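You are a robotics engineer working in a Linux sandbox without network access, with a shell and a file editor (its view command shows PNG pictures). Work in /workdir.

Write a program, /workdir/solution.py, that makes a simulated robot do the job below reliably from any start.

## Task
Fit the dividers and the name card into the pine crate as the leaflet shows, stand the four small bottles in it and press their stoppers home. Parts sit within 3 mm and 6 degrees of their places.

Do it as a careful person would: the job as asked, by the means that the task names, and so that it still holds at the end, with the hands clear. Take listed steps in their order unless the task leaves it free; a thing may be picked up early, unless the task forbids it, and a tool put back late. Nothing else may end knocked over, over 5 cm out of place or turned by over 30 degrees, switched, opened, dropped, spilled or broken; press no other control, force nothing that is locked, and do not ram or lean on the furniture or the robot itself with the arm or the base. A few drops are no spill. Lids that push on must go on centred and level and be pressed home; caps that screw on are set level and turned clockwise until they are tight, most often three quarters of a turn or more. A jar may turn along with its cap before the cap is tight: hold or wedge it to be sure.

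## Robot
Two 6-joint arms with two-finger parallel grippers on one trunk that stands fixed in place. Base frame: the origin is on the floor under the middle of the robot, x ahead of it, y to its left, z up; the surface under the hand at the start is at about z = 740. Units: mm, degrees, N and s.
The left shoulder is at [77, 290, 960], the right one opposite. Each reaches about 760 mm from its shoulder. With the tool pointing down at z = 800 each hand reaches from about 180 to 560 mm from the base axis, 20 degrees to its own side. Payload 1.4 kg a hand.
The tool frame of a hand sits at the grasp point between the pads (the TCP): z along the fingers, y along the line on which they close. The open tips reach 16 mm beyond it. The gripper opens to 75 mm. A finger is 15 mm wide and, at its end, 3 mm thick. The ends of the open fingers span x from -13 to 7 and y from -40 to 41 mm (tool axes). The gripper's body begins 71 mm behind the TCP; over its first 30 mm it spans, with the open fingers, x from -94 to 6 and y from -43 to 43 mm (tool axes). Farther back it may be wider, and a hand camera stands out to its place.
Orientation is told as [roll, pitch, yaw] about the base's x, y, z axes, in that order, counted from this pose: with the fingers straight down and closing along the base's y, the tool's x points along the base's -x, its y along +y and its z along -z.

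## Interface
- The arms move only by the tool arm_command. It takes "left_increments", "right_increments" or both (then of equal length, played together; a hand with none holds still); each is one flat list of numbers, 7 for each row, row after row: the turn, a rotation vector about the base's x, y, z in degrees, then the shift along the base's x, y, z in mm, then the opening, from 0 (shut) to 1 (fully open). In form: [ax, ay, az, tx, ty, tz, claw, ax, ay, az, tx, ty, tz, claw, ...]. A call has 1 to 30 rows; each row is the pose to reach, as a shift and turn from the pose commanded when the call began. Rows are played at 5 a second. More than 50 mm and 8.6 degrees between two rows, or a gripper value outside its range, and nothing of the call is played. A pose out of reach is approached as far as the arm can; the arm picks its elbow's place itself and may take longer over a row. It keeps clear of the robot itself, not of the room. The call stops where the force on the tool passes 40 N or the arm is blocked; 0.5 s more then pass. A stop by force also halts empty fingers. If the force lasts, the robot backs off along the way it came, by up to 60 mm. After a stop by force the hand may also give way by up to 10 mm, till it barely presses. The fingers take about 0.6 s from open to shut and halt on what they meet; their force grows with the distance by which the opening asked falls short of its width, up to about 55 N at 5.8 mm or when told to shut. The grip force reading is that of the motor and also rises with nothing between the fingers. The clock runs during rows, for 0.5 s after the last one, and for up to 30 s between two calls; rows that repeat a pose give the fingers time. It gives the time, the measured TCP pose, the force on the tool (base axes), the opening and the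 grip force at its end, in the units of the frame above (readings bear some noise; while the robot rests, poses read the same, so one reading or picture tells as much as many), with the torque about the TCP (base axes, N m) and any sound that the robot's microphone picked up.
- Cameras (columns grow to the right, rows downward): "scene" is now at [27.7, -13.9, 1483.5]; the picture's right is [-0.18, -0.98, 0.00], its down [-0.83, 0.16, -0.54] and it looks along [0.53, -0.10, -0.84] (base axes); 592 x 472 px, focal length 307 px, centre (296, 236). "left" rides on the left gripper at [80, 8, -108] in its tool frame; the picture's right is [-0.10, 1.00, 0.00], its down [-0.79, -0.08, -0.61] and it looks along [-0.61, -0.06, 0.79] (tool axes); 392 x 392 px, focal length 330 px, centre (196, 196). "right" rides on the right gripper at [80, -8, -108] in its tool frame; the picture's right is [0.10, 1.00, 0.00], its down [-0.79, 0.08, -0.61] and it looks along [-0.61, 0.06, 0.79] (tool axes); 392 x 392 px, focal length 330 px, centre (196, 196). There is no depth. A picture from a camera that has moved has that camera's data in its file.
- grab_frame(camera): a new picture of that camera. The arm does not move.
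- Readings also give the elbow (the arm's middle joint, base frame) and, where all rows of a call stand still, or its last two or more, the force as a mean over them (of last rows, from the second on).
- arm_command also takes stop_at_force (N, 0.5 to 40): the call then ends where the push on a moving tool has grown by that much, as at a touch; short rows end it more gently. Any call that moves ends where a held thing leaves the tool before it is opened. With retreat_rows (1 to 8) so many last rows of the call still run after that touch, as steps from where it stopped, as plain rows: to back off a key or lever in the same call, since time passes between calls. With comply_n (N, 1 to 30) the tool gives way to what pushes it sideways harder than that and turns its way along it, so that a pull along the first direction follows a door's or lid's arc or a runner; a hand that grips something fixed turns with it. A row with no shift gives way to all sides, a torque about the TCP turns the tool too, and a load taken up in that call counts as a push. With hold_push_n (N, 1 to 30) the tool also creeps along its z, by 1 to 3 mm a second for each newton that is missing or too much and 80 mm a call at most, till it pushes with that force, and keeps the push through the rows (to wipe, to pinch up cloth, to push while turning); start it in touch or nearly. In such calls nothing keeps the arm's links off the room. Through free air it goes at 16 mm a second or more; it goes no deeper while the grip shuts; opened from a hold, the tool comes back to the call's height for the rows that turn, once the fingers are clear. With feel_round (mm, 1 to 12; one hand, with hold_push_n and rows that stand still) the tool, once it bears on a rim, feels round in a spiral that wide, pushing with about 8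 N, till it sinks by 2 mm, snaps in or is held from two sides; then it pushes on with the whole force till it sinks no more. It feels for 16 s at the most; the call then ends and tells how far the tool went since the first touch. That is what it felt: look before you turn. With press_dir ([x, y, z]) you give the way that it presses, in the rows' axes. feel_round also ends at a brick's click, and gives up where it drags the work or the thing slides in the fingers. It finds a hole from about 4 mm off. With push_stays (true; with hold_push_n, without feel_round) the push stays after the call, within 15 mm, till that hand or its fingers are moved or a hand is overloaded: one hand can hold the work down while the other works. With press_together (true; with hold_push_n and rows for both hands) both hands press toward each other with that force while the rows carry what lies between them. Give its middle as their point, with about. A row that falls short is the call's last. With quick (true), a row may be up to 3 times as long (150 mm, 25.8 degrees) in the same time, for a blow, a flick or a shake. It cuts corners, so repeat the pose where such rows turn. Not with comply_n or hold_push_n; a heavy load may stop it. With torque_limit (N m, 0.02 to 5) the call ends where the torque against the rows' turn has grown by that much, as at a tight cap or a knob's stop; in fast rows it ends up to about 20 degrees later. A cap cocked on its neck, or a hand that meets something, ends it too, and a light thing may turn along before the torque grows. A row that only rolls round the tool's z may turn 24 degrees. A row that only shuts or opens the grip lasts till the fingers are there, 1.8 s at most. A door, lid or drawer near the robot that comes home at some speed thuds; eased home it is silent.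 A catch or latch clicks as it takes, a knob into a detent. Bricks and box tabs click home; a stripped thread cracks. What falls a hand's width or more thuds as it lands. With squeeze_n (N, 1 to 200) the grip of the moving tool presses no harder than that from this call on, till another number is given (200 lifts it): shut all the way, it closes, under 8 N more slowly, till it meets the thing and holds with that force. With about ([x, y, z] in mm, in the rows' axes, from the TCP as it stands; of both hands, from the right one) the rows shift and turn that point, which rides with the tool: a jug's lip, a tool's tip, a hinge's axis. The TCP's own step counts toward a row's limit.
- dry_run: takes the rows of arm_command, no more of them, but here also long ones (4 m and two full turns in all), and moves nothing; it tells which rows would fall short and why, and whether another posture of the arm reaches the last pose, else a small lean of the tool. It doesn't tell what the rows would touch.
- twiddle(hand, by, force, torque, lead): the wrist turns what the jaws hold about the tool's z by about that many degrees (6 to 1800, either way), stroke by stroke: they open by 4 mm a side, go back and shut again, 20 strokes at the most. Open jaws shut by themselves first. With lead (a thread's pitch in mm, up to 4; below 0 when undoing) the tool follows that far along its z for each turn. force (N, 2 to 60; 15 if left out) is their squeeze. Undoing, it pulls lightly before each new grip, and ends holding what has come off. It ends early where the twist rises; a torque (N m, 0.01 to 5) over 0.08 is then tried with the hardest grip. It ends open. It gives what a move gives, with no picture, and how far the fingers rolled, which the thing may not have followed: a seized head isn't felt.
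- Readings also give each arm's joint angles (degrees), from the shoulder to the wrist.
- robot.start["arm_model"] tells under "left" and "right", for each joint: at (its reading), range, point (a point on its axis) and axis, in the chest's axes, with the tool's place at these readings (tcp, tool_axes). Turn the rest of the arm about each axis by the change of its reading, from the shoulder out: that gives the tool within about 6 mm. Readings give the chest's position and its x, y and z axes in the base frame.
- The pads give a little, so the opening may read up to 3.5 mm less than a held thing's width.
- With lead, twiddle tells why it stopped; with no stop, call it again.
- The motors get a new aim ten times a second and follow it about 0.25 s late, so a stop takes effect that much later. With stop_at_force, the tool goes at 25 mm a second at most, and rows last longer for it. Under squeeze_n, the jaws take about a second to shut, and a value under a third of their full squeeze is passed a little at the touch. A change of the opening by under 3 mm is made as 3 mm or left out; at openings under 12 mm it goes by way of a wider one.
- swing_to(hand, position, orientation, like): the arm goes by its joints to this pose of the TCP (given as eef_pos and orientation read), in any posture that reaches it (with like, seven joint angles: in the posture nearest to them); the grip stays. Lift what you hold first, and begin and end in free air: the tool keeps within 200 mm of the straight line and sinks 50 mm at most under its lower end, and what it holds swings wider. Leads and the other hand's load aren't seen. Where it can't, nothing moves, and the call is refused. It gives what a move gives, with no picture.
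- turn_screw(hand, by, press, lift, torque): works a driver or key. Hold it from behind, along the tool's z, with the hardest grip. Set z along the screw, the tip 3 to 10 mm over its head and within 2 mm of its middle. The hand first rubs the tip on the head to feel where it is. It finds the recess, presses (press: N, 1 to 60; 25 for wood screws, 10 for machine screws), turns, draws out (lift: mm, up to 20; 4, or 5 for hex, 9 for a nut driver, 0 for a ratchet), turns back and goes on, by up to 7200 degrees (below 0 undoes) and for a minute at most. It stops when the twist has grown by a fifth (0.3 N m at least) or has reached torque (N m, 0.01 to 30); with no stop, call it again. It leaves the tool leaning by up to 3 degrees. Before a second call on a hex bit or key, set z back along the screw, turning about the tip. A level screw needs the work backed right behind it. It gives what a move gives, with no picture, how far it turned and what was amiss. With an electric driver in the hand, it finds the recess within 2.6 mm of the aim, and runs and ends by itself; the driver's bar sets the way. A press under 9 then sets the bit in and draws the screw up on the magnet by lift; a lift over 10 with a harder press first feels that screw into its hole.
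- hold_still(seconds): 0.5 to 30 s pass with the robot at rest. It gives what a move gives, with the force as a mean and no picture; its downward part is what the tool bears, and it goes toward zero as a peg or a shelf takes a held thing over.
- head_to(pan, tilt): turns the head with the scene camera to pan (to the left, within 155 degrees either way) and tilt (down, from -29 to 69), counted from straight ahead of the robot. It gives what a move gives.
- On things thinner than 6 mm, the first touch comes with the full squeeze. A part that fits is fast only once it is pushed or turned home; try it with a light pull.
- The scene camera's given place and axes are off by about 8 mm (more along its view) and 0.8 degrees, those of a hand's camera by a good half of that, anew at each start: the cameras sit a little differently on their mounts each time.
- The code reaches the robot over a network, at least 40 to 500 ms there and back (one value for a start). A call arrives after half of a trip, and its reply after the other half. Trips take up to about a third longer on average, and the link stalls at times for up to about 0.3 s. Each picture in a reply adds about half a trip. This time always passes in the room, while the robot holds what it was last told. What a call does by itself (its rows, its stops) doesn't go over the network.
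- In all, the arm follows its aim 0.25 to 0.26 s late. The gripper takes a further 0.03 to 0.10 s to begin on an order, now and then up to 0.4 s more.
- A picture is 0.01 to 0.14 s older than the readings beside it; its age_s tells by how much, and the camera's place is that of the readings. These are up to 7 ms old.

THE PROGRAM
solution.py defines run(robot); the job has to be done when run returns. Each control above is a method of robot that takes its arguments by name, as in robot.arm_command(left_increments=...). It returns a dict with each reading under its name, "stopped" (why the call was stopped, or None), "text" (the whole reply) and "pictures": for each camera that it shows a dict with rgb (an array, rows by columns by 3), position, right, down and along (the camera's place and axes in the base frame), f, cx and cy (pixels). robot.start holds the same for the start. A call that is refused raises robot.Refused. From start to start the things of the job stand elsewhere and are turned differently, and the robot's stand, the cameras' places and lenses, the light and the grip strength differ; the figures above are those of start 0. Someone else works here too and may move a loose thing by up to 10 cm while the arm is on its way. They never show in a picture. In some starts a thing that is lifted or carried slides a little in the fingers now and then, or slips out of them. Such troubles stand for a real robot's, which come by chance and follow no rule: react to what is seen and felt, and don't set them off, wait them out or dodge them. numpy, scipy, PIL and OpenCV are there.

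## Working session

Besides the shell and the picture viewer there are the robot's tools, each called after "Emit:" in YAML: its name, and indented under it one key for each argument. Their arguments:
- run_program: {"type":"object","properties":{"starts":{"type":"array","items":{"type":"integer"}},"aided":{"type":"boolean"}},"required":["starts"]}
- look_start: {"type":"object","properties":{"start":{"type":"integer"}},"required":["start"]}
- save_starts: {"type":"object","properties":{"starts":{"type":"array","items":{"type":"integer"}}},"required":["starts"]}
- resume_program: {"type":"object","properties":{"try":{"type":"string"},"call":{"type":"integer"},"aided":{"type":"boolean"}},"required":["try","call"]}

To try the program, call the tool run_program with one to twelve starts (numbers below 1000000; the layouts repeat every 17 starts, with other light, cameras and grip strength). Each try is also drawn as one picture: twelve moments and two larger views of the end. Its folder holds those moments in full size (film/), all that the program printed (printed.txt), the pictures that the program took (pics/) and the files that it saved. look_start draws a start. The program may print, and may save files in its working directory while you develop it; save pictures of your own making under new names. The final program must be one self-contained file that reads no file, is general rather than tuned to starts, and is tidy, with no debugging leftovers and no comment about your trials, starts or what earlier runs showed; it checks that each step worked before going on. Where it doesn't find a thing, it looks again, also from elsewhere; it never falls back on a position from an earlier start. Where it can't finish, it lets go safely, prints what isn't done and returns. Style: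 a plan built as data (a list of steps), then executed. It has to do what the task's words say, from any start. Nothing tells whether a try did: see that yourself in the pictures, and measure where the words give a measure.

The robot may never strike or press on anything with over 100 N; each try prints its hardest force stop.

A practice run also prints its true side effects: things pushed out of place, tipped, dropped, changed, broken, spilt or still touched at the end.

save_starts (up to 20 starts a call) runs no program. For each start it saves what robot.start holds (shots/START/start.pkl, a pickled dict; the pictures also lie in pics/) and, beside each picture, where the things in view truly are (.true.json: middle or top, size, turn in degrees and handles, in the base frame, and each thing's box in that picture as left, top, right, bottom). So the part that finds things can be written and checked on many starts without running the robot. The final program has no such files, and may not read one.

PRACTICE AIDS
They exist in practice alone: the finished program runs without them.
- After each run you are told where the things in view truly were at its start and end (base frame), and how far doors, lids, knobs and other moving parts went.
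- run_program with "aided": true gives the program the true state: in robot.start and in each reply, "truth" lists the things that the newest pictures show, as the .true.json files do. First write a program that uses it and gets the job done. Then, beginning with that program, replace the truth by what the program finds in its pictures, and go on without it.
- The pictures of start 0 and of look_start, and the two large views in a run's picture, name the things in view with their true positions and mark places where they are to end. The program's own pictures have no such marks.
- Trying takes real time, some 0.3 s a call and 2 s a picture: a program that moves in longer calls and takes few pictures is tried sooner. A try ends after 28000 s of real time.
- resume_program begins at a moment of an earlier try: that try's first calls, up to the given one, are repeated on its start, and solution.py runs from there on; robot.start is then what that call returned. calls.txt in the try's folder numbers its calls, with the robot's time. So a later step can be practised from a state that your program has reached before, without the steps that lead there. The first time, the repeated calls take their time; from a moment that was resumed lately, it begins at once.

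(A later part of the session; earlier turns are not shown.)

```bash
cd /workdir && cat src/f_rig.py src/g_grasps.py src/h_survey.py
```

```text
# ---------------------------------------------------------------------- moving, looking

FRICTION = np.array([0.28, 0.5, 0.5, 0.42, 0.42, 0.35])  # degrees by which each joint may trail its command
FADING = np.array([2.1, -1.85, 1.6, -1.35, 1.1, -0.9, 0.7, -0.5, 0.3, 0])
PARKED = np.array([55.0, 0, -10, 80, 0, 0])
BOTTLE_WEIGHT, BOTTLE_BALANCE = 2.5, (0, 0, 70)


class Rig:
    """The robot's motions and pictures."""

    def __init__(self, robot):
        self.robot = robot
        self.arms = [Arm(side, robot.start) for side in ("left", "right")]
        self.room = Room(self.arms)
        self.head_error = np.eye(4)

    def _read(self, reply):
        for arm in self.arms:
            arm.read(reply)
        return reply

    def play(self, arm, angles, **options):
        """Command the arm through these postures, one a row."""
        rows, last = [], arm.aim
        for pose in joint_frames(arm.base, np.clip(np.atleast_2d(angles), *(LIMITS + [[0.1], [-0.1]])))[6]:
            step = difference(pose, last)
            rows += list(between(last, pose, int(max(norm(step[:3]) / 8, norm(step[3:]) / 45)) + 1))
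            last = pose
        for chunk in np.array_split(np.array(rows), (len(rows) - 1) // 30 + 1):
            increments = np.c_[difference(chunk, arm.aim), np.full(len(chunk), arm.claw)]
            reply = self._read(self.robot.arm_command(**{arm.side + "_increments": increments.ravel().tolist()}, **options))
            arm.aim = chunk[-1]
            if reply["stopped"]:
                arm.aim, arm.goal = arm.reading, arm.angles
                raise Trouble(f"the {arm.side} arm was stopped: {reply['stopped']}")

    def lead(self, arm, angles, bearing=1.0):
        """The command at which the arm comes to rest at these angles, given the share of its load that it bears."""
        offset = arm.trim
        if arm.held and arm.held.shape is BOTTLE:
            load = [(6, apply(arm.grip, [BOTTLE_BALANCE])[0], BOTTLE_WEIGHT)]
            offset = offset - weight_torques(joint_frames(arm.base, angles), load) / STIFFNESS
        return angles + np.asarray(bearing)[..., None] * offset

    def follow(self, arm, path, pitch=34.0):
        rows = []
        for a, b in zip(path, path[1:]):
            rows += [*along_path(a, b, pitch), b]
        self.play(arm, self.lead(arm, np.array(rows + [path[-1]])))
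        arm.goal = path[-1]

    def travel(self, arm, goal, without=()):
        """Take the arm to a posture by a free way; the other arm makes room if it must."""
        other = self.room.other(arm)
        load = arm.held and (arm.held.shape, arm.grip)
        crowded = self.room.clearance(arm, goal, None, without, load)[0] < min(
            15, self.room.clearance(arm, goal, None, without, load, alone=True)[0])
        path = None if crowded else self.room.route(arm, goal, without)
        if path is None and not self.parked(other):
            self.park(other)
            path = self.room.route(arm, goal, without)
        if path is None:
            raise Trouble(f"no free way for the {arm.side} arm")
        self.follow(arm, path)

    def parked(self, arm):
        return sweep(arm.angles, PARKED * (arm.sign, 1, 1, 1, 1, 1)) < 40

    def park(self, arm):
        if not self.parked(arm):
            path = self.room.route(arm, PARKED * (arm.sign, 1, 1, 1, 1, 1))
            if path is None:
                raise Trouble(f"no free way out for the {arm.side} arm")
            self.follow(arm, path)

    def glide(self, arm, tools, pitch=8.0, shake=0.0, calm=0.0, pivot=(0, 0, 0), bearing=(1.0, 1.0)):
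        """Move the tool along straight lines through these poses, pitch mm a row.

        A dither frees the joints from their friction: shake is its strength on the way, and calm
        that with which it begins to fade at the end. It leaves the pivot (tool frame) nearly still.
        """
        last, rows = arm.tool(arm.goal), []
        for tool in tools:
            step = difference(tool, last)
            rows += list(between(last, tool, int(max(norm(step[3:]), 4 * norm(step[:3])) / pitch) + 1))
            last = tool
        angles = arm.solve(np.array(rows))
        if joint_room(angles).min() < 0:
            raise Trouble(f"out of the {arm.side} arm's reach")
        shares = np.interp(np.arange(len(angles)), (len(angles) - 3, len(angles) - 1), bearing) if bearing[0] > bearing[1] \
            else np.interp(np.arange(len(angles)), (-1, 1), bearing)
        fading = FADING[abs(FADING) <= 2.1 * calm]
        dither = np.r_[-1.6 * shake * (-1.0) ** np.arange(len(angles))[::-1] * np.sign(fading[0] + 1e-9), fading]
        angles, shares = (np.r_[rows, [rows[-1]] * len(fading)] for rows in (angles, shares))
        self.play(arm, self.lead(arm, angles, shares) + np.outer(dither, quiet_dither(arm, angles[-1], pivot)))
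        arm.goal = angles[-1]

    def settle(self, arm, tool, pivot=(0, 0, 0), within=0.6, shake=0.0, tries=3):
        """Bring the tool to this pose in free air, and trim away what the dither leaves."""
        for _ in range(tries):
            self.glide(arm, [tool], shake=shake, calm=1, pivot=pivot)
            if norm(self.lag(arm, pivot)) < within:
                return
            if arm.held:
                arm.trim = np.clip(arm.trim + 0.7 * (arm.goal - arm.angles), -2, 2)

    def lag(self, arm, point=(0, 0, 0)):
        """How far a point of the hand is from where it was sent."""
        return (apply(arm.tool(), [point]) - apply(arm.tool(arm.goal), [point]))[0]

    def set_fingers(self, arm, opening, squeeze=200, rows=4):
        arm.claw = min(1.0, opening / WIDEST)
        self.play(arm, [joint_angles(arm.base, arm.aim)] * rows, squeeze_n=squeeze)

    def view(self, arm):
        """A new picture from a hand's camera."""
        picture = self.robot.grab_frame(camera=arm.side)["pictures"][arm.side]
        other = self.room.other(arm)
        view = View(picture, arm.tool() @ arm.mount, other.balls(other.angles, other.opening), arm)
        view.mask_fingers()
        return view

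    def turn_head(self, pan, tilt):
        self._read(self.robot.head_to(pan=pan, tilt=tilt))

    def overview(self):
        """A new picture from the head's camera."""
        picture = self.robot.grab_frame(camera="scene")["pictures"]["scene"]
        centres, radii = map(np.concatenate, zip(*(arm.balls(arm.angles, arm.opening) for arm in self.arms)))
        return View(picture, camera_pose(picture) @ self.head_error, (centres, radii + 10))


def quiet_dither(arm, angles, pivot):
    """The pattern of joint steps, each as large as its friction, that moves the pivot least."""
    patterns = np.array(list(itertools.product((1,), *[(1, -1)] * 5))) * FRICTION
    points = apply(joint_frames(arm.base, np.r_[[angles], angles + patterns])[6], [pivot])[:, 0]
    return patterns[np.argmin(norm(points[1:] - points[0]))]


# ---------------------------------------------------------------------- choosing grasps

Grip = namedtuple("Grip", "pose opening cost seats")  # the part's pose in the tool frame; seats: fit for the last stage
Grasp = namedtuple("Grasp", "arm grip pick place")
STANDOFF = 55.0


def grip_at(point, heading, tilt, pinch, opening, cost, seats=True):
    """Fingers that lean forward by tilt and meet the part's point at pinch mm beyond the TCP."""
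    tool = shift(*point) @ spin("z", heading) @ spin("y", -tilt) @ FINGERS_DOWN @ shift(1.0, 0, -pinch)
    return Grip(inverse(tool), opening, cost, seats)


def grips_of(shape):
    if shape is BOTTLE:
        return ([grip_at((0, 0, 179), 0, tilt, 2, 52, abs(tilt - 25) / 12) for tilt in range(5, 61, 5)]
                + [grip_at((0, 0, 82), 0, tilt, -2, WIDEST, 6, False) for tilt in (50, 55, 60, 65)])
    if shape is STOPPER:
        return ([grip_at((0, 0, 25.5), 0, tilt, 8, 50, abs(tilt - 25) / 10) for tilt in range(10, 61, 5)]
                + [grip_at((0, 0, 25), 0, tilt, 8, 50, 4, False) for tilt in range(-180, 180, 10) if not 10 <= tilt <= 60])
    length, height = 2 * shape.solids[0].half[1:]
    offsets = (0, 12, -12) if shape is CARD else (30, -30)
    return [grip_at((0, -side * offset, height - (1 if shape is CARD else 5)), 90 * side, tilt, 0, 30, abs(tilt) / 8)
            for side in (1, -1) for offset in offsets for tilt in (-20, -10, 0, 10, 20, 30, 40)]


def equivalents(shape, pose, loose):
    """The poses that the part may as well be taken to have, and their costs. A loose plate may be leant over a little."""
    if shape in (BOTTLE, STOPPER):
        poses = pose @ spin("z", np.arange(0, 360, 10))
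        return poses, 25 * abs(poses[:, 2, 1])
    turns = [pose] if shape is CARD or loose else [pose, pose @ spin("z", 180)]
    leans = np.array([0, -3, 3, -6, 6, -9, 9] if loose else [0])
    return (np.concatenate([turn @ shift(z=7) @ spin("y", leans) @ shift(z=-7) for turn in turns]),
            np.tile(1.5 * abs(leans), len(turns)))


def rate_grips(room, thing, pose, rise, loose):
    """For each arm and grip: how well it takes the part from, or brings it to, this pose, and at which equivalent pose."""
    grips = grips_of(thing.shape)
    poses, costs = equivalents(thing.shape, pose, loose)
    scores, best = np.full((2, len(grips)), -np.inf), np.zeros((2, len(grips), 4, 4))
    for (i, arm), (k, grip) in itertools.product(enumerate(room.arms), enumerate(grips)):
        tools = poses @ inverse(grip.pose)
        steep = tools[:, 2, 2] < -0.3
        if not steep.any():
            continue
        tools = tools[steep]
        angles = arm.solve(np.stack([tools, tools @ shift(z=-STANDOFF), shift(z=rise) @ tools], 1))
        room_left = joint_room(angles).min(1)
        ease = 1.5 * np.minimum(room_left, 8) - costs[steep] - abs(angles[:, 0, 4:]).sum(1) / 40
        tried = [n for n in np.argsort(-np.nan_to_num(ease, nan=-1e3))[:14] if room_left[n] > 2]
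        if tried:
            gaps = room.clearance(arm, angles[tried].reshape(-1, 6), grip.opening, [thing], alone=True).reshape(-1, 3).min(1)
            rating = np.where(gaps > 1.5, ease[tried] + 4 * np.sqrt(gaps.clip(0, 25)), -np.inf)
            scores[i, k], best[i, k] = rating.max() - grip.cost, poses[steep][tried[np.argmax(rating)]]
    return scores, best


def best_grasp(room, thing, source, target, seating):
    """The best arm and grip among those rated for both ends, with its score."""
    grips = grips_of(thing.shape)
    both = np.minimum(source[0], target[0]) + 0.3 * np.maximum(source[0], target[0])
    both[:, [seating and not grip.seats for grip in grips]] = -np.inf
    i, k = np.unravel_index(np.argmax(both), both.shape)
    return both[i, k], Grasp(room.arms[i], grips[k], source[1][i, k], target[1][i, k])


def free_spots(room, thing, count):
    """Places on the board with room around them."""
    points = places(room, 20.0)
    points = points[(abs(apply(inverse(room.board), points)[:, :2]) < BOARD_SOLID.half[:2] - 35).all(1)]
    block = Solid(room.board @ STOPPER_BLOCK.pose, STOPPER_BLOCK.half, False)
    gaps = Solids(room.solids([thing]) + [block]).distance(points + 15 * UP)
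    return points[peaks(points, np.where(gaps > 50, gaps.clip(0, 100) - abs(points[:, 1]) / 20, 0), 70, count)]


def plan_moves(room, thing, seat, rise):
    """Grasps that bring the part to its seat: at once, or by way of a rest or two on the board."""
    source, target = rate_grips(room, thing, thing.pose, 30, True), rate_grips(room, thing, seat, rise, False)
    score, direct = best_grasp(room, thing, source, target, True)
    if score > 14 or thing.shape not in (BOTTLE, STOPPER):
        return [direct] if np.isfinite(score) else []
    ways = [(score + 12, [direct])]
    rests = [shift(*spot) for spot in free_spots(room, thing, 8)]
    if thing.shape is STOPPER and lean_of(thing.pose) > 45:
        rests += [spot @ shift(z=2) @ lying(STOPPER, heading, 105) for spot in rests[:5] for heading in range(0, 360, 30)]
    for rest in rests:
        rated = rate_grips(room, thing, rest, 30, False)
        first_score, first = best_grasp(room, thing, source, rated, False)
        if np.isfinite(first_score):
            if lean_of(rest) > 45:
                rated = rate_grips(room, thing, settled(rest), 30, True)
            second_score, second = best_grasp(room, thing, rated, target, True)
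            ways.append((min(first_score, max(second_score, -20)), [first, second]))
    score, moves = max(ways, key=lambda way: way[0])
    return moves if np.isfinite(score) else []


def settled(pose):
    """How a stopper that is let go on its side comes to lie."""
    x, y, _ = apply(pose, [(0, 0, STOPPER_HEIGHT / 2)])[0]
    return shift(x, y, BOARD_Z) @ lying(STOPPER, np.degrees(np.arctan2(pose[1, 2], pose[0, 2])))


# ------------------------------------------------------------- calibrating and measuring

HEAD_POSE = (-2, 58)
HAND_PLAY = np.array([0.5, 0.5, 0.5, 3, 3, 3])
GRIP_PLAY = np.array([1.5, 3, 1.5, 3, 0.8, 3])
RIM_POINTS = np.array([(x, y, RIM_Z + 1) for x in (-60, 0, 60) for y in (-70, 0, 70)])


class Surveyor(Rig):
    """Finds the things, calibrates the arms, and measures where a part is."""

    def start(self):
        """Clear the view, map the table and calibrate both hands."""
        for arm in self.arms:
            parked = PARKED * (arm.sign, 1, 1, 1, 1, 1)
            self.follow(arm, [arm.angles, np.r_[arm.angles[0], parked[1:]], parked])
            arm.mount = fit_mount(arm.rated_mount, [self.view(arm)])
        self.turn_head(*HEAD_POSE)
        self.room.board, self.head_error = anchor(self.overview())
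        self.crate = Thing("crate", CRATE, self.room.board)
        self.room.things = [self.crate] + [Thing(name, shape, self.room.board @ shift(*spot)) for name, shape, spot in RACKS]
        self.survey(BOTTLE, STOPPER)
        for arm in self.arms:
            self.calibrate(arm)
            self.park(arm)

    def calibrate(self, arm):
        """Look at the crate from several postures, and fit the camera's mount and the arm's errors."""
        views = []
        while len(views) < 7 and (len(views) < 4 or len(arm.sightings) < 4):
            postures, shown = self.room.viewpoints(arm, apply(self.crate.pose, RIM_POINTS), (230, 340), [self.crate])
            if (shown > 0.7).sum() < 10:
                postures, shown = self.room.viewpoints(arm, apply(self.crate.pose, RIM_POINTS), (320, 450), [self.crate], 4000)
            postures = postures[shown >= min(0.75, shown.max(initial=0) - 0.1)]
            if not len(postures):
                break
            novelty = norm(postures[:, None] - [view.angles for view in views]).clip(0, 70).min(1) if views else 0
            self.travel(arm, postures[np.argmax(novelty - 0.02 * sweep(postures, arm.angles))])
            views.append(self.view(arm))
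            arm.mount = fit_mount(arm.rated_mount, views)
            for _ in range(2):
                sightings = [self.sight(view, wide=len(arm.sightings) < 2) for view in views]
                best = max(support for support, _ in sightings)
                arm.sightings = [sighting for support, sighting in sightings if support > max(0.62, best - 0.14)]
                if arm.sightings:
                    arm.calibrate()
            say('cal', arm.side, np.array([s for s, _ in sightings]))
        if len(arm.sightings) < 2:
            raise Trouble(f"the {arm.side} hand's camera could not make out the crate")

    def sight(self, view, wide):
        """The camera's pose by the crate in its picture, with the support for it."""
        view.mask_fingers()
        camera = view.arm.tool(view.angles) @ view.arm.mount
        spread = np.repeat([2.5, 12], 3) * (1 if wide else 0.5)
        term = Term(view, CRATE, lambda x: (moved(camera, x), self.crate.pose), self.room.solids([self.crate]))
        best = max(fit([term], spread, 10, slide(term, spread, 70 if wide else 40)), fit([term], spread, 20 if wide else 10),
                   fit([term], spread, 4), key=lambda f: f.count[0])
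        weight = np.linalg.cholesky(np.linalg.inv(best.covariance + np.diag(np.repeat([0.2, 0.7], 3) ** 2))).T
        return best.support[0] * (best.count[0] > 70), (view.angles, moved(camera, best.x), weight)

    def survey(self, *shapes):
        """Bring the loose bottles or stoppers up to date with a picture from the head."""
        room, view = self.room, self.overview()
        tint = board_tint([view], room)
        for shape in shapes:
            loose = [thing for thing in room.things if thing.shape is shape and not thing.seated]
            room.things = [thing for thing in room.things if thing not in loose]
            wanted = 4 - sum(thing.shape is shape for thing in room.things)
            if shape is BOTTLE:
                finds = find_bottles(view, tint, room, [thing for thing in room.things if thing.shape is not STOPPER])
            else:
                finds = [find for find in find_stoppers(view, tint, room, room.things) if find.score > 0.85]
            room.things += [Thing("bottle" if shape is BOTTLE else "stopper", shape, find.pose, 6) for find in finds[:wanted]]
            say('survey', [(np.round(place_of(f.pose)), round(lean_of(f.pose)), round(f.score, 2)) for f in finds])

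    def gauge(self, views, subjects, reach, hands=True):
        """Fit things (each with its spread) and the hands to pictures from the hands, and adopt the result.

        With hands, the crate is the reference; without, the things are placed as the one hand sees them.
        Gives the least share of a subject's outline that was found.
        """
        SAVE("gauge", self, views, subjects, reach, hands)
        things, holders = list(subjects), {arm.held: arm for arm in self.arms}
        pivots = {arm: place_of(arm.tool()) for arm in self.arms}
        tools = {arm: arm.tool() for arm in self.arms}

        def nudge(arm, x):
            return about(pivots[arm], x[:12].reshape(2, 6)[self.arms.index(arm)])

        def own(thing, x):
            return x[12:].reshape(-1, 6)[things.index(thing)] if thing in subjects else np.zeros(6)

        def pose(thing, x):
            arm = holders.get(thing)
            return nudge(arm, x) @ tools[arm] @ motion(own(thing, x)) @ arm.grip if arm else moved(thing.pose, own(thing, x))

        def term(view, thing):
            camera = view.arm.tool(view.angles) @ view.arm.mount
            screens = [s for other in self.room.things if other is not thing for s in other.solids(pose(other, 0 * spread))]
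            return Term(view, thing.shape, lambda x: (nudge(view.arm, x) @ camera, pose(thing, x)), screens + self.room.fixtures())

        spread = np.r_[np.tile(HAND_PLAY, 2) * (1 if hands else 1e-3), *subjects.values()]
        shown = things + [self.crate] * hands
        terms = [term(view, thing) for thing in shown for view in views]
        result = max(fit(terms, spread, reach / 2), fit(terms, spread, 1.6, snap(terms, spread, reach)), key=lambda f: sum(f.count))
        counts = np.reshape(result.count, (len(shown), -1))
        samples = counts / np.reshape(result.support, counts.shape).clip(0.01)
        supports = counts.sum(1) / samples.sum(1).clip(20)
        say('gauge', [t.name for t in shown], 'n', counts.tolist(), 'sup', supports, 'x', result.x.reshape(-1, 6)[(0 if hands else 2):].round(1).tolist())
        DEBUG(views, [(t.shape, t.poses(result.x), t.screens, t.view) for t in terms])
        if supports[:len(things)].min() > 0.45:
            for thing in things:
                thing.pose = pose(thing, result.x)
                if thing in holders:
                    holders[thing].grip = motion(own(thing, result.x)) @ holders[thing].grip
            for arm in self.arms:
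                arm.nudge = nudge(arm, result.x) @ arm.nudge
            return True
        return False

    def observe(self, arm, points, distances, without):
        """Bring the other hand's camera to where it sees these points from the side."""
        observer, middle = self.room.other(arm), points.mean(0)
        for limits in (distances, (distances[1], 450)):
            postures, shown = self.room.viewpoints(observer, points, limits, without, 3000)
            eyes = place_of(observer.tool(postures) @ observer.mount)
            crossing = norm(np.cross(unit(eyes - middle), unit(place_of(arm.tool() @ arm.mount) - middle)))
            ratings = 3 * shown + crossing - norm(eyes - middle) / 300 - sweep(postures, observer.angles) / 2000
            for k in np.argsort(-ratings)[:3]:
                path = self.room.route(observer, postures[k]) if shown[k] > 0.5 else None
                if path is not None:
                    say('observer', len(postures), shown[k], crossing[k].round(2), (eyes[k] - middle).round())
                    self.follow(observer, path)
                    observer.nudge = np.eye(4)
                    return [arm, observer]
        return [arm]


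def fit_mount(mount, views):
    """The camera's pose on its hand, by the fingers in its pictures."""
    terms = []
    for view in views:
        bare = View(view.picture, np.eye(4))
        bare.free[int(0.78 * len(bare.free)):] = 0
        terms.append(Term(bare, Fingers(view.opening), lambda x: (moved(mount, x), np.eye(4)), []))
    spread = np.array([0.25, 0.25, 0.25, 4.2, 2.6, 4.8])
    fits = [fit(terms, spread, 3), fit(terms, spread, 10), fit(terms, spread, 5, slide(terms[-1], spread, 30))]
    return moved(mount, max(fits, key=lambda f: sum(f.support)).x)
```

```bash
cd /workdir && cat src/i_job.py src/j_plan.py dev/x_try.py dev/harness.py dev/state.py dev/rd.py dev/ev.py
```

```text
# ------------------------------------------------------------------------ handling parts

Seat = namedtuple("Seat", "shape pose entry")  # in the crate's frame; entry: height over the seat at which the part goes in
STANDING_PLAY = {BOTTLE: (0.7, 0.7, 0.1, 8, 8, 4), STOPPER: (0.7, 0.7, 0.1, 8, 8, 4)}
RACK_PLAY, LYING_PLAY, SEATED_PLAY = (0.7, 2, 1.5, 5, 5, 3), (3, 3, 8, 8, 8, 4), (0.3, 0.3, 0.1, 1.5, 1.5, 0.5)
WIDTHS = {LONG_DIVIDER: 5, SHORT_DIVIDER: 5, CARD: 3, BOTTLE: 2 * COLLAR_RADIUS, STOPPER: 2 * CAP_RADIUS}


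def corners_of(shape):
    """The points of a part that lead the way into its seat."""
    half = shape.solids[0].half
    return np.array([(0, 0, 0)] if shape.solids[0].round else [(0, -half[1], 0), (0, half[1], 0)])


def landmarks(shape, pose):
    """Points just outside a part that an observer should see."""
    half, top = shape.solids[0].half, max(s.pose[2, 3] + s.half[2] for s in shape.solids)
    sides = [(0, -1), (0, 1)] + [(-1, 0), (1, 0)] * shape.solids[0].round
    return apply(pose, [(*(half[:2] * side), z) for side in sides for z in (0, top / 2, 0.8 * top)])


class Job(Surveyor):
    """Takes the parts and brings them to their seats."""

    def __init__(self, robot):
        super().__init__(robot)
        self.filled = {}

    def fit_part(self, title, seat):
        thing, moves = self.choose(seat)
        for grasp in moves[:-1]:
            self.take(thing, grasp)
            self.set_down(thing, grasp)
        self.take(thing, moves[-1])
        self.insert(thing, moves[-1], seat)
        self.filled[title] = thing

    def host(self, seat):
        """What the seat belongs to: for a stopper the bottle, else the crate."""
        if seat.shape is not STOPPER:
            return self.crate
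        bottles = [thing for thing in self.room.things if thing.shape is BOTTLE]
        return min(bottles, key=lambda thing: norm(place_of(thing.pose) - place_of(self.crate.pose @ seat.pose)))

    def place(self, seat):
        host = self.host(seat)
        return host.pose @ (shift(z=BOTTLE_HEIGHT - CORK_LENGTH) if seat.shape is STOPPER else seat.pose)

    def choose(self, seat):
        """A loose part for this seat, and the grasps that bring it there."""
        loose = [thing for thing in self.room.things if thing.shape is seat.shape and not thing.seated]
        front = place_of(self.crate.pose) - 130 * X
        for thing in sorted(loose, key=lambda thing: 10 * lean_of(thing.pose) + norm(place_of(thing.pose) - front)):
            moves = plan_moves(self.room, thing, self.place(seat), seat.entry + 16)
            if moves:
                say('plan', thing.name, place_of(thing.pose).round(), [(g.arm.side, round(lean_of(g.grip.pose @ spin('x', 180))), place_of(inverse(g.grip.pose)).round(), round(lean_of(g.pick))) for g in moves])
                return thing, moves
        raise Trouble("no part in reach")

    def take(self, thing, grasp):
        """Close in on the part under the eye of the hand's camera, grip it and lift it."""
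        arm, grip = grasp.arm, grasp.grip
        relation = inverse(thing.pose) @ grasp.pick @ inverse(grip.pose)
        play = STANDING_PLAY.get(thing.shape, RACK_PLAY) if lean_of(thing.pose) < 45 else LYING_PLAY
        arm.nudge = np.eye(4)
        self.set_fingers(arm, grip.opening)
        self.travel(arm, arm.solve(thing.pose @ relation @ shift(z=-STANDOFF)))
        views = []
        for reach, back in ((14, 22), (4, 0), (2, None)):
            views.append(self.view(arm))
            if not self.gauge(views, {thing: play}, reach, hands=False):
                raise Trouble(f"the {thing.name} is not where it was seen")
            if back is not None:
                self.settle(arm, thing.pose @ relation @ shift(z=-back), within=1.5, shake=1)
        say('grip off', difference(inverse(arm.tool()) @ thing.pose, inverse(relation)))
        self.set_fingers(arm, 0, rows=6)
        say('closed', arm.opening, self.lag(arm))
        if arm.opening < WIDTHS[thing.shape] * 0.3:
            raise Trouble(f"the fingers missed the {thing.name}")
        arm.held, arm.grip = thing, grip.pose.copy()
        arm.grip[:3, 3] += (place_of(inverse(arm.tool()) @ thing.pose) - place_of(inverse(relation))) * (1, 0, 1)
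        self.glide(arm, [shift(z=30) @ arm.tool(arm.goal)], pitch=5, shake=1, bearing=(0, 1))
        say('lifted', arm.opening, self.lag(arm))
        self.gauge([self.view(arm)], {thing: GRIP_PLAY}, 4, hands=False)

    def measure(self, eyes, thing, seat, reach):
        subjects = {thing: GRIP_PLAY}
        if seat.shape is STOPPER:
            subjects[self.host(seat)] = SEATED_PLAY
        if not self.gauge([self.view(arm) for arm in eyes], subjects, reach):
            raise Trouble(f"the {thing.name} could not be made out")
        TRUTH(self, thing)

    def insert(self, thing, grasp, seat):
        arm, host, corners = grasp.arm, self.host(seat), corners_of(thing.shape)
        relation = inverse(host.pose) @ grasp.place

        def tool(height):
            return host.pose @ shift(z=height) @ relation @ inverse(arm.grip)

        def offset():
            local = apply(inverse(host.pose @ relation) @ arm.tool() @ arm.grip, corners) - corners
            say('offset', local.round(1).tolist(), 'lag', self.lag(arm, place_of(arm.grip)), 'trim', arm.trim, 'F', arm.force)
            return norm(local[:, :2]).max(), local[:, 2].max()

        self.travel(arm, arm.solve(tool(seat.entry + 16)))
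        arm.claim = list(arm.solve(np.array([tool(0), tool(0) @ shift(z=-STANDOFF)])))
        points = np.r_[landmarks(thing.shape, arm.tool() @ arm.grip),
                       apply(host.pose, [(0, 0, 191), (0, 0, 150)] if thing.shape is STOPPER else RIM_POINTS[::2])]
        eyes = self.observe(arm, points, {BOTTLE: (290, 380), STOPPER: (170, 280)}.get(thing.shape, (210, 320)), [host])
        self.measure(eyes, thing, seat, 8)
        offset()
        for attempt in range(4):
            for _ in range(4):
                self.settle(arm, tool(seat.entry + 5), pivot=place_of(arm.grip), within=0.5)
                self.measure(eyes, thing, seat, 3)
                if offset()[0] < 0.6:
                    break
            self.glide(arm, [tool(seat.entry - 1)], pitch=2, shake=1, calm=0.7, pivot=place_of(arm.grip))
            offset()
            self.glide(arm, [tool(seat.entry - 8)], pitch=2, shake=1, calm=0.7, pivot=place_of(arm.grip))
            offset()
            self.measure(eyes, thing, seat, 3)
            if offset()[1] < seat.entry - 4:
                break
        else:
            raise Trouble(f"the {thing.name} does not go in")
        for height in [h for h in (seat.entry - 20, 8) if 7 < h < seat.entry - 15]:
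            self.glide(arm, [tool(height)], pitch=4, shake=1, calm=0.7, pivot=place_of(arm.grip))
            offset()
            self.measure(eyes, thing, seat, 3)
            offset()
        self.glide(arm, [tool(4 if thing.shape is STOPPER else -1)], pitch=2, shake=1, calm=0.7, pivot=place_of(arm.grip), bearing=(1, 0))
        offset()
        self.measure(eyes, thing, seat, 3)
        offset()
        self.release(arm, grasp.grip.opening)
        thing.seated, thing.doubt = True, 0
        self.gauge([self.view(eye) for eye in eyes], {thing: (1, 1, 0.5, 2, 2, 2)}, 3)
        TRUTH(self, thing)
        if thing.shape is STOPPER:
            self.press(arm, thing, tool_pose=arm.tool(arm.goal) @ shift(z=STANDOFF))
            self.gauge([self.view(eye) for eye in eyes], {thing: (1, 1, 0.5, 2, 2, 3), host: SEATED_PLAY}, 6)
            TRUTH(self, thing)
            TRUTH(self, host)
        arm.claim = []

    def press(self, arm, thing, tool_pose):
        """Push the part down with the shut finger tips."""
        tip = (5 if tool_pose[2, 0] < 0 else -5, 0, 16)
        top = apply(thing.pose, [(0, 0, STOPPER_HEIGHT)])[0]
        tool = shift(*(top - apply(tool_pose, [tip])[0])) @ tool_pose
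        self.set_fingers(arm, 0)
        self.glide(arm, [shift(z=12) @ tool])
        self.settle(arm, shift(z=3) @ tool, pivot=tip, within=1.5)
        self.glide(arm, [tool], pitch=2, shake=1)
        for force in (3, 6, 10, 14, 18, 22, 26, 30, 32, 32):
            sunk = min(self.lag(arm, tip)[2] + (arm.tool(arm.goal) - tool)[2, 3], 0)
            arm.goal = arm.solve(shift(z=sunk - 0.5) @ tool)
            extra = weight_torques(joint_frames(arm.base, arm.goal), [(6, tip, force)]) / STIFFNESS
            self.play(arm, [arm.goal + extra] * 3)
            say('press', force, 'sunk %.1f' % sunk, 'lag', self.lag(arm, tip), 'F', arm.force, 'extra', extra, 'dq', arm.angles - arm.goal)
        self.play(arm, [arm.goal + extra * share for share in (0.8, 0.6, 0.4, 0.2, 0, 0)])
        self.glide(arm, [shift(z=25) @ tool], pitch=6)

    def release(self, arm, opening):
        thing = arm.held
        thing.pose, arm.held, arm.trim = arm.tool() @ arm.grip, None, np.zeros(6)
        arm.goal = arm.angles
        self.play(arm, [arm.goal] * 2)
        self.set_fingers(arm, opening)
        self.glide(arm, [arm.tool(arm.goal) @ shift(z=-STANDOFF)], pitch=7, shake=1)


# ------------------------------------------------------------------------------ the plan

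Step = namedtuple("Step", "title seat")
CELLS = [("back left", (1, 1)), ("back right", (1, -1)), ("front left", (-1, 1)), ("front right", (-1, -1))]


def plan():
    """The job, in the order of the leaflet."""
    divider_top = FLOOR_Z + DIVIDER_HEIGHT
    cells = [(name, shift(*np.multiply(signs, CELL), FLOOR_Z)) for name, signs in CELLS]
    return [Step("fit the long divider", Seat(LONG_DIVIDER, shift(z=FLOOR_Z), RIM_Z - FLOOR_Z)),
            Step("fit the short divider", Seat(SHORT_DIVIDER, shift(z=FLOOR_Z) @ spin("z", 90), divider_top - FLOOR_Z)),
            Step("put the name card in its pocket", Seat(CARD, shift(POCKET_X, 0, POCKET_FLOOR_Z), POCKET_TOP_Z - POCKET_FLOOR_Z)),
            *[Step(f"stand the {name} bottle in the crate", Seat(BOTTLE, cell, divider_top - FLOOR_Z)) for name, cell in cells],
            *[Step(f"stopper the {name} bottle", Seat(STOPPER, cell @ shift(z=BOTTLE_HEIGHT - CORK_LENGTH), CORK_LENGTH))
              for name, cell in cells]]
def body(robot):
    job=resumed(robot)
    if not job:
        job=Job(robot);job.start()
    for step in plan():
        if step.title in job.filled: continue
        SAVE('step',job);say('=====',step.title)
        if step.title=='stopper the back left bottle':
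            for a in job.arms: job.park(a)
            job.survey(STOPPER)
        job.fit_part(*step)
    for a in job.arms: job.park(a)
run=harness(body)
# ---- development harness
import time as _time, traceback as _tb, json as _json
np.set_printoptions(precision=2,suppress=True,linewidth=200,legacy='1.25')
class Tap:
    def __init__(s,robot):
        s.robot=robot;s.start=robot.start;s.Refused=robot.Refused;s.log=[('start',{},robot.start)];s.truth=robot.start.get('truth');s.t=0;s.base=0;s.known={}
    def __getattr__(s,name):
        def call(**k):
            o=getattr(s.robot,name)(**k);s.log.append((name,k,o))
            if name=='grab_frame':
                if s.log[-2][0]!='grab_frame' or not s.truth: s.truth=[]
                s.truth=s.truth+[t for t in o.get('truth') or [] if t not in s.truth]
            s.t=o.get('time_s',s.t)
            if o.get('stopped'): say('STOPPED',o['stopped'])
            return o
        return call
TAP=None
def call_no(): return len(TAP.log)-1+TAP.base
def say(*a):
    with open('say.txt','a') as f: print(f'[{call_no()} {TAP.t:.0f}s]' if TAP else '',*a,file=f)
def _pic(p):
    for i in range(len(TAP.log)-1,-1,-1):
        for c,q in (TAP.log[i][2].get('pictures') or {}).items():
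            if q is p: return (i,c)
def SAVE(tag,*o):
    _os.makedirs('st',exist_ok=True);save_state(f'st/{call_no():03d}_{tag}.pkl',list(o),_pic)
def DEBUG(views,items):
    ims=[]
    for v in views[-3:]:
        im=cv2.resize(np.clip(v.rgb-12,0,255).astype(np.uint8),None,fx=2,fy=2,interpolation=cv2.INTER_CUBIC)
        for shape,(camera,pose),screens,view in items:
            if view is not v: continue
            T=inverse(camera)@pose;o=shape.outline(place_of(inverse(T)))
            S=Solids(screens+[Solid(pose@s.pose,s.half,s.round) for s in shape.opaque])
            keep=v.shows(apply(pose,o.points+.3*unit(o.outward)),S,camera)
            for u in v.pixels(apply(T,o.points[keep]))*2: cv2.circle(im,(int(u[0]*8-4),int(u[1]*8-4)),6,(255,255,0) if shape is CRATE else (0,255,255),-1,cv2.LINE_AA,3)
        ims.append(im)
    _os.makedirs('dbg',exist_ok=True);cv2.imwrite(f'dbg/{call_no():03d}.jpg',np.hstack(ims)[...,::-1],[1,88])
def TRUTH(job,thing):
    T=[t for t in TAP.truth or [] if 'centre' in t]
    for t in T:
        if 'bottle crate' in t['name']: TAP.known['crate']=t
    key={'bottle':'wine bottle'}.get(thing.name,thing.name);c=TAP.known.get('crate')
    T=[t for t in T if key in t['name']]
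    if not T or not c: return
    top=max(s.pose[2,3]+s.half[2] for s in thing.shape.solids)
    mine=apply(inverse(job.crate.pose)@thing.pose,[(0,0,top/2)])[0]
    o=np.array(c['centre'])+(5,0,-35)
    t=min(T,key=lambda t:norm(t['centre']-o-mine))
    say('  truth',thing.name,t['centre']-o,'tilt',t['tilt'],'yaw',t['yaw'],'| mine',mine.round(1),'lean %.1f yaw %.1f'%(lean_of(thing.pose),yaw_of(inverse(job.crate.pose)@thing.pose)),'| crate',c['centre'],c['yaw'],c['tilt'])
def harness(body):
    def run(robot):
        global TAP
        TAP=Tap(robot);t=_time.time()
        try: body(TAP)
        except Exception: print(_tb.format_exc()[-700:]);say(_tb.format_exc())
        finally: _pickle.dump(TAP.log,open('log.pkl','wb'))
        print('calls',len(TAP.log),'sim',TAP.t,'real %.0f cpu %.0f'%(_time.time()-t,_time.process_time()))
    return run
def resumed(robot):
    if robot.start.get('time_s',0)<=0.5 and 'pictures' in robot.start and len(robot.start['pictures'])==3: return None
    path=open('/workdir/dev/resume.txt').read().strip()
    job=load_state(path,lambda i:None)[0];job.robot=robot;TAP.base=int(_os.path.basename(path).split('_')[0]);return job
# ---- pickling of the job's state
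import pickle as _pickle, os as _os
_SHAPES=dict(CRATE=CRATE,BOTTLE=BOTTLE,STOPPER=STOPPER,LONG_DIVIDER=LONG_DIVIDER,SHORT_DIVIDER=SHORT_DIVIDER,CARD=CARD)
_CLASSES={k:v for k,v in list(globals().items()) if isinstance(v,type) and v.__module__==Thing.__module__}
def _flat(o,pics,memo):
    if isinstance(o,Shape): return ('@shape',[k for k,v in _SHAPES.items() if v is o][0])
    if isinstance(o,dict) and 'rgb' in o: return ('@pic',pics(o))
    if isinstance(o,tuple) and hasattr(o,'_fields'): return ('@nt',type(o).__name__,[_flat(v,pics,memo) for v in o])
    if type(o).__name__ in _CLASSES:
        if id(o) not in memo:
            memo[id(o)]=None
            memo[id(o)]=(type(o).__name__,{k:_flat(v,pics,memo) for k,v in vars(o).items() if k not in ('robot','rgb','tints','free','grain')})
        return ('@obj',id(o))
    if isinstance(o,dict): return ('@dict',[(_flat(k,pics,memo),_flat(v,pics,memo)) for k,v in o.items()])
    if isinstance(o,list): return [_flat(v,pics,memo) for v in o]
    if isinstance(o,tuple): return ('@tuple',[_flat(v,pics,memo) for v in o])
    return o
def save_state(path,o,pics):
    memo={};f=_flat(o,pics,memo);_pickle.dump((f,memo),open(path,'wb'))
def load_state(path,pics):
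    f,memo=_pickle.load(open(path,'rb'));objs={i:object.__new__(_CLASSES[c]) for i,(c,_) in memo.items()}
    def un(o):
        if isinstance(o,list): return [un(v) for v in o]
        if not isinstance(o,tuple): return o
        if o[0]=='@shape': return _SHAPES[o[1]]
        if o[0]=='@pic': return pics(o[1])
        if o[0]=='@nt': return _CLASSES[o[1]](*un(o[2]))
        if o[0]=='@obj': return objs[o[1]]
        if o[0]=='@dict': return {un(k):un(v) for k,v in o[1]}
        return tuple(un(o[1]))
    for i,(c,d) in memo.items(): vars(objs[i]).update({k:un(v) for k,v in d.items()})
    for o in objs.values():
        if isinstance(o,View) and o.picture:
            w=View(o.picture,o.pose);o.rgb,o.tints,o.free=w.rgb,w.tints,w.free
            if o.arm: o.mask_fingers()
    return un(f)
"""rd.py run from to [regex]: condensed say.txt"""
import sys,re,glob
f=glob.glob(f'/workdir/runs/{sys.argv[1]}*/say.txt')[0];a,b=int(sys.argv[2]),int(sys.argv[3]);n=0
for l in open(f):
    m=re.match(r'\[(\d+) \d+s\] ',l)
    if m: n=int(m[1]);l=f'{n} '+l[m.end():]
    if not a<=n<=b or (len(sys.argv)>4 and not re.search(sys.argv[4],l)): continue
    l=re.sub(r' trim \[.*?\]| \| crate \[.*','',l.rstrip());l=re.sub(r'-0\.0\b','0.0',l);l=re.sub(r'\.0\b','',l);l=re.sub(r',? +',' ',l).replace("'",'').replace('[ ','[').replace(' ]',']')
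    print(l[:230])
"""offline re-run of saved gauge calls, against the truth"""
from off import *
import prog,os,re
_c={}
def getlog(run):
    if _c.get('run')!=run: _c.update(run=run,log=log_of(run))
    return _c['log']
def base_of(run):
    return int(os.path.basename(sorted(glob.glob(f'/workdir/runs/{run}/st/*_step.pkl'))[0])[:3]) if getlog(run)[0][2].get('time_s',0)>1 else 0
def state(run,tag):
    log=getlog(run);f=glob.glob(f'/workdir/runs/{run}/st/{tag}*.pkl')[0]
    return load_state(f,lambda i:log[i[0]][2]['pictures'][i[1]] if i else None)
def tags(run,kind='gauge'): return sorted((os.path.basename(f)[:-4] for f in glob.glob(f'/workdir/runs/{run}/st/*_{kind}.pkl')),key=lambda t:int(t.split('_')[0]))
def origin(run):
    if _c.get('o',(None,))[0]!=run:
        _c['o']=(run,next(np.array(t['centre'])+(5,0,-35) for n,k,o in getlog(run) for t in o.get('truth') or [] if 'bottle crate' in t['name']))
    return _c['o'][1]
def truth_at(run,n):
    log=getlog(run);T=[];n-=base_of(run)
    while log[n][0]=='grab_frame': T+=[t for t in log[n][2]['truth'] if 'centre' in t];n-=1
    return T
def middle(job,thing):
    top=max(s.pose[2,3]+s.half[2] for s in thing.shape.solids)
    return apply(inverse(job.crate.pose)@thing.pose,[(0,0,top/2)])[0]
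def error(run,n,job,thing):
    key={'bottle':'wine bottle'}.get(thing.name,thing.name);m=middle(job,thing);o=origin(run)
    T=[t for t in truth_at(run,n) if key in t['name']]
    if not T: return None,None
    t=min(T,key=lambda t:norm(t['centre']-o-m))
    return (m-(t['centre']-o),t) if norm(t['centre']-o-m)<25 else (None,None)
if __name__=='__main__':
  for run in sys.argv[2:]:
    line='';last=None
    for tag in tags(run):
        job,views,subjects,reach,hands=state(run,tag);n=int(tag.split('_')[0]);th=list(subjects)[0]
        if not hands or not re.search(sys.argv[1],th.name): continue
        if last is not None and n-last>15 and th in [a.held for a in job.arms]: line+='\n'
        last=n;ok=job.gauge(views,subjects,reach,hands);e,t=error(run,n,job,th)
        line+=f' {n}'+('' if ok else '!')+(':?' if e is None else ':(%.1f %.1f %.1f)'%tuple(e))+('' if e is None or th.name!='stopper' or th in [a.held for a in job.arms] else 'z%d'%t['centre'][2])
    print(run,'\n'+line)
```

View /workdir/start0/pics/000_scene.png

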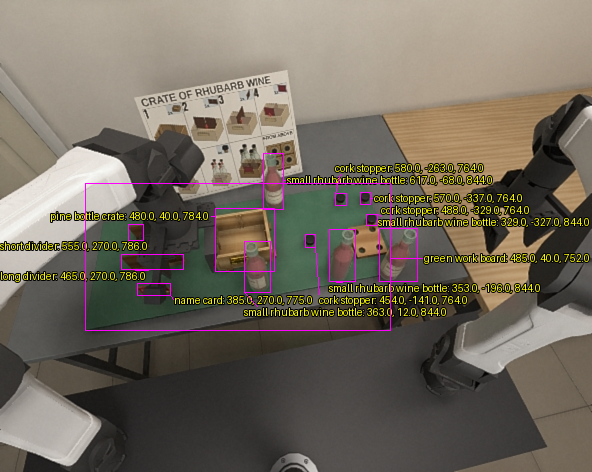

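```bash
cd /workdir && cat dev/off.py dev/mock.py dev/t19.py dev/t20.py; ls runs/009_start37 shots; cd dev && python3 t20.py
```

```text
# offline access to logged runs
import sys,pickle,glob,time
sys.path.insert(0,'/workdir/dev')
from prog import *
import prog
np.set_printoptions(precision=2,suppress=True,linewidth=200)
def log_of(name):
    if isinstance(name,int): name=f'00[78]_start{name}'
    return pickle.load(open(glob.glob(f'/workdir/runs/{name}/log.pkl')[0],'rb'))
class Still:
    """a robot that only hands out logged pictures"""
    Refused=RuntimeError
    def __init__(s,log): s.start=log[0][2];s.cur=None
    def grab_frame(s,camera): return s.cur
def replay(name):
    """gives rig, and list of (index, camera, view)"""
    log=log_of(name);rob=Still(log);rig=Rig(rob);views=[];truth={}
    for i,(n,k,o) in enumerate(log):
        if 'left_eef_pos' in o: rig._read(o)
        for t in o.get('truth') or []:
            if 'centre' in t: truth[t['name'],tuple(t['centre'])]=t
        if n=='grab_frame':
            rob.cur=o;c=k['camera']
            v=rig.overview() if c=='scene' else rig.view(rig.arms[c=='right'])
            v.index=i;v.cam=c;v.raw=o['pictures'][c];views.append(v)
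    return rig,views,list(truth.values())
def truth_things(truth):
    for t in truth:
        if t['name']=='long divider': B=np.array(t['centre'][:2])+[20,-230]
    board=shift(*B,749);things=[Thing('crate',CRATE,board.copy())]
    for n,s,xy in RACKS: things.append(Thing(n,s,board@shift(*xy)))
    for t in truth:
        c=t.get('centre')
        if 'wine bottle' in t['name']: things.append(Thing('bottle',BOTTLE,shift(*c)@spin('x',90*(t['tilt']>45))@shift(z=-95),3))
        if 'stopper' in t['name']: things.append(Thing('stopper',STOPPER,shift(*c)@spin('x',t['tilt'])@shift(z=-15.5),3))
    return board,things
def image(v,sc=2):
    return cv2.resize(np.clip(v.rgb-12,0,255).astype(np.uint8),None,fx=sc,fy=sc,interpolation=cv2.INTER_CUBIC)
def mark(im,v,shape,pose,camera=None,col=(0,255,255),screens=None):
    camera=v.pose if camera is None else camera;sc=im.shape[0]/v.rgb.shape[0]
    T=inverse(camera)@pose;o=shape.outline(place_of(inverse(T)))
    P=o.points
    S=Solids((screens or [])+[Solid(pose@s.pose,s.half,s.round) for s in shape.opaque])
    keep=~S.hide(place_of(camera),apply(pose,P+.3*unit(o.outward)))
    for u in v.pixels(apply(T,P[keep]))*sc:
        if abs(u).max()<1e4: cv2.circle(im,(int(u[0]*8-4),int(u[1]*8-4)),5,col,-1,cv2.LINE_AA,3)
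    return im
def around(im,v,point,half,camera=None):
    camera=v.pose if camera is None else camera;sc=im.shape[0]/v.rgb.shape[0]
    u=v.pixels(apply(inverse(camera),[point]))[0]*sc
    return cv2.getRectSubPix(im,(2*half,2*half),(float(round(u[0]))+.5,float(round(u[1]))+.5))
def show(ims,cols,name='s'):
    h=max(i.shape[0] for i in ims);w=max(i.shape[1] for i in ims)
    W=np.zeros((h*((len(ims)+cols-1)//cols),w*cols,3),np.uint8)
    for k,i in enumerate(ims): W[(k//cols)*h:(k//cols)*h+i.shape[0],(k%cols)*w:(k%cols)*w+i.shape[1]]=i
    cv2.imwrite(f'/workdir/v/{name}.png',W[...,::-1])
def label(im,text):
    im=np.ascontiguousarray(im);cv2.putText(im,str(text),(3,14),0,.5,(255,255,0),1,cv2.LINE_AA);return im
SH={'crate':CRATE,'long divider':LONG_DIVIDER,'short divider':SHORT_DIVIDER,'name card':CARD,'bottle':BOTTLE,'stopper':STOPPER}
def cal(s):
    rig,V,board,T=pickle.load(open(f'/tmp/cal{s}.pkl','rb'))
    for v in V: w=View(v.raw,v.pose);v.rgb,v.tints,v.picture=w.rgb,w.tints,v.raw
    rig.room.things=things=[Thing(n,SH[n],p) for n,p in T]
    return rig,V,board,things
def jac(base,q):
    F=joint_frames(base,q);J=np.zeros((6,6))
    for k,(_,n) in enumerate(LINKS):
        a=F[k][:3,'xyz'.index(n)];J[:3,k]=a;J[3:,k]=np.cross(a,place_of(F[6])-place_of(F[k]))/1000
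    return J
def commands(log):
    """(index, side, commanded angles, read angles, joint torques from the wrench, reply)"""
    A={h:Arm(h,log[0][2]) for h in ('left','right')};out=[]
    for i,(n,k,o) in enumerate(log):
        if n!='arm_command': continue
        for h,a in A.items():
            if h+'_increments' in k:
                r=np.reshape(k[h+'_increments'],(-1,7));a.aim=moved(a.aim,r[-1,:6]);a.read(o)
                if o['stopped']: a.aim=a.reading;continue
                tau=jac(a.base,a.angles).T@np.r_[o[h+'_wrist_torque'],o[h+'_wrist_force']]
                out.append((i,h,joint_angles(a.base,a.aim),a.angles,tau,o))
    return out
# kinematic mock without vision, to catch plain errors and to check planning
import sys,pickle,json,glob,time,os;sys.path.insert(0,'/workdir/dev')
import off,prog
from prog import *
from t19 import setup
class Mock:
    Refused=RuntimeError
    def __init__(s,i):
        s.start=pickle.load(open(f'/workdir/shots/{i}/start.pkl','rb'));s.state=dict(s.start);s.n=0
        s.pose={h:Arm(h,s.start).reading for h in ('left','right')}
    def arm_command(s,**k):
        s.n+=1
        for h in s.pose:
            if h+'_increments' in k:
                r=np.reshape(k[h+'_increments'],(-1,7));assert len(r)<=30 and np.isfinite(r).all()
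                s.pose[h]=P=moved(s.pose[h],r[-1,:6]);s.state['time_s']+=.5+.2*len(r);s.state[h+'_gripper_width']=max(r[-1,6]*75,20)
                s.state[h+'_eef_pos']=P[:3,3];s.state[h+'_orientation']=Rotation.from_matrix((P@inverse(FINGERS_DOWN))[:3,:3]).as_euler('xyz',degrees=True)
        return dict(s.state)
    def head_to(s,**k): return dict(s.state)
    def grab_frame(s,camera): s.n+=1;return dict(pictures=s.start['pictures'])
def mocked(i):
    job=Job(Mock(i));_,room=setup(i+17);job.room.board,job.room.things=room.board,room.things;job.crate=room.things[0]
    for a in job.arms: job.follow(a,[a.angles,PARKED*(a.sign,1,1,1,1,1)]);a.doubt=2
    return job
Job.gauge=lambda s,*a,**k:True
if __name__=='__main__':
  for i in map(int,sys.argv[1:]):
    prog.say=lambda *a: print(*a) if a[0] in ('plan','observer') else None
    job=mocked(i);t=time.time()
    for step in plan(): job.fit_part(*step)
    print(i,job.robot.n,'calls',job.robot.state['time_s'],time.time()-t)
from off import *
def desc(g,shape):
    tool=g.pick@inverse(g.grip.pose);t2=g.place@inverse(g.grip.pose)
    th=np.degrees(np.arctan2(inverse(g.grip.pose)[0 if shape in (BOTTLE,STOPPER) else 1,2],-inverse(g.grip.pose)[2,2]))
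    return '%s%.0f'%(g.arm.side[0],th)+('^%.0f'%lean_of(g.pick) if lean_of(g.pick)>1 else '')
def setup(s):
    rig,V,T=replay(s);room=rig.room;room.board,room.things=truth_things(T)
    for a in rig.arms: a.doubt=2
    for t in room.things:
        if t.shape is STOPPER and 45<lean_of(t.pose)<135: t.pose=shift(310,7,740)@lying(STOPPER,190)
        if t.shape is BOTTLE and lean_of(t.pose)>45: t.pose=shift(*apply(t.pose,[(0,0,95)])[0,:2],740)@lying(BOTTLE,-90)
    return rig,room
if __name__=='__main__':
  for s in map(int,sys.argv[1:]):
    rig,room=setup(s);C=room.things[0].pose;o=f'{s} ({C[0,3]:.0f},{C[1,3]:.0f})';t0=time.time()
    seats=[(C@shift(z=8),80),(C@shift(z=8)@spin('z',90),90),(C@shift(POCKET_X,0,44),30)]
    cells=[(1,1),(1,-1),(-1,1),(-1,-1)]
    seats+=[(C@shift(a*CELL[0],b*CELL[1],8),92) for a,b in cells]+[(C@shift(a*CELL[0],b*CELL[1],179),35) for a,b in cells]
    T=room.things[1:4]+sorted([t for t in room.things if t.shape is BOTTLE],key=lambda t:t.pose[0,3])+[t for t in room.things if t.shape is STOPPER]
    for t,(seat,rise) in zip(T,seats):
        M=plan_moves(room,t,seat,rise)
        o+=' | '+(','.join(desc(g,t.shape) for g in M) or 'NONE');t.pose=seat;t.doubt=0
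    print(o,'%.0fs'%(time.time()-t0),flush=True)
from off import *
for s in range(17,34):
    rig,V,T=replay(s);board,things=truth_things(T)
    B=board[:2,3]
    print(s%17,'C(%d,%d)'%tuple(B),'B',' '.join('(%d,%d%s)'%(*(apply(t.pose,[(0,0,95)])[0,:2]-B),'L' if lean_of(t.pose)>5 else '') for t in things if t.shape is BOTTLE),'S',' '.join('(%d,%d%s)'%(*(apply(t.pose,[(0,0,15)])[0,:2]-B),' %d'%lean_of(t.pose) if lean_of(t.pose)>5 else '') for t in things if t.shape is STOPPER))
runs/009_start37:
calls.txt
dbg
film
film.png
log.pkl
pics
printed.txt
say.txt
solution.py
st

shots:
0
1
10
11
12
13
14
15
16
2
3
4
5
6
7
8
9
0 C(485,40) B (-132,-236) (-156,-367) (132,-108) (-122,-28) S (-31,-181) (85,-377) (3,-369) (95,-303)
1 C(535,40) B (74,-229) (-128,29) (55,-309) (111,-32) S (-132,-435) (-114,-370) (-149,-198) (-39,-137)
2 C(535,140) B (-27,-232) (-144,-521L) (44,-324) (65,-240) S (127,-124) (-53,-434) (56,-164) (-2,-441)
3 C(435,140) B (-93,-270) (74,-318) (-130,-395) (84,-138) S (-116,-45) (31,-418) (-62,-133) (-141,-96)
4 C(485,140) B (-136,-59) (-115,-439) (134,-75) (30,-282) S (-175,-132 77) (107,-153) (106,-317) (-151,-272)
5 C(435,90) B (-137,-384) (63,-435) (127,8) (-38,-169) S (1,-232) (-149,-274) (-135,-137) (117,-317)
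6 C(485,190) B (-136,-11) (-138,-531L) (133,-18) (95,-304) S (-137,-211) (-119,-288) (37,-468 180) (-149,-114)
7 C(485,90) B (46,-270) (22,-388) (-143,-99) (-133,-348) S (90,-165) (-146,-227) (-49,-395) (-132,-170)
8 C(535,140) B (119,-191) (54,-342) (-145,17) (-151,-348) S (-112,-240) (-132,-174) (69,-275) (-13,-442)
9 C(435,40) B (-144,-350) (-157,-13) (55,-522L) (56,-325) S (98,-54) (-113,-172) (47,-143) (-164,-419)
10 C(435,90) B (102,-227) (-119,-245) (-154,-79) (-36,-531L) S (26,-137) (83,-325) (20,-264) (111,-168)
11 C(435,190) B (-109,-126) (47,-149) (92,-336) (-56,-241) S (-158,-275) (-126,-384) (-120,-9) (22,-431)
12 C(485,140) B (-6,-214) (57,-347) (88,-129) (117,-44) S (-127,-257) (33,-440) (-128,-33) (-72,-434)
13 C(485,40) B (-136,16) (135,-132) (39,-236) (115,-306) S (-85,-439) (-105,-129) (-144,-217) (-153,-317)
14 C(535,-10) B (-154,-309) (-126,-436) (127,-108) (119,-242) S (-155,-243) (50,-278) (-50,-232) (-80,-139)
15 C(535,140) B (-50,-117) (-137,-370) (124,-12) (88,-376) S (81,-143) (-116,-186) (-136,-103) (-17,-221)
16 C(435,90) B (-149,-190) (39,-520L) (-158,-15) (41,-308) S (-46,-225) (-43,-396) (-153,-265) (-114,-436)
```

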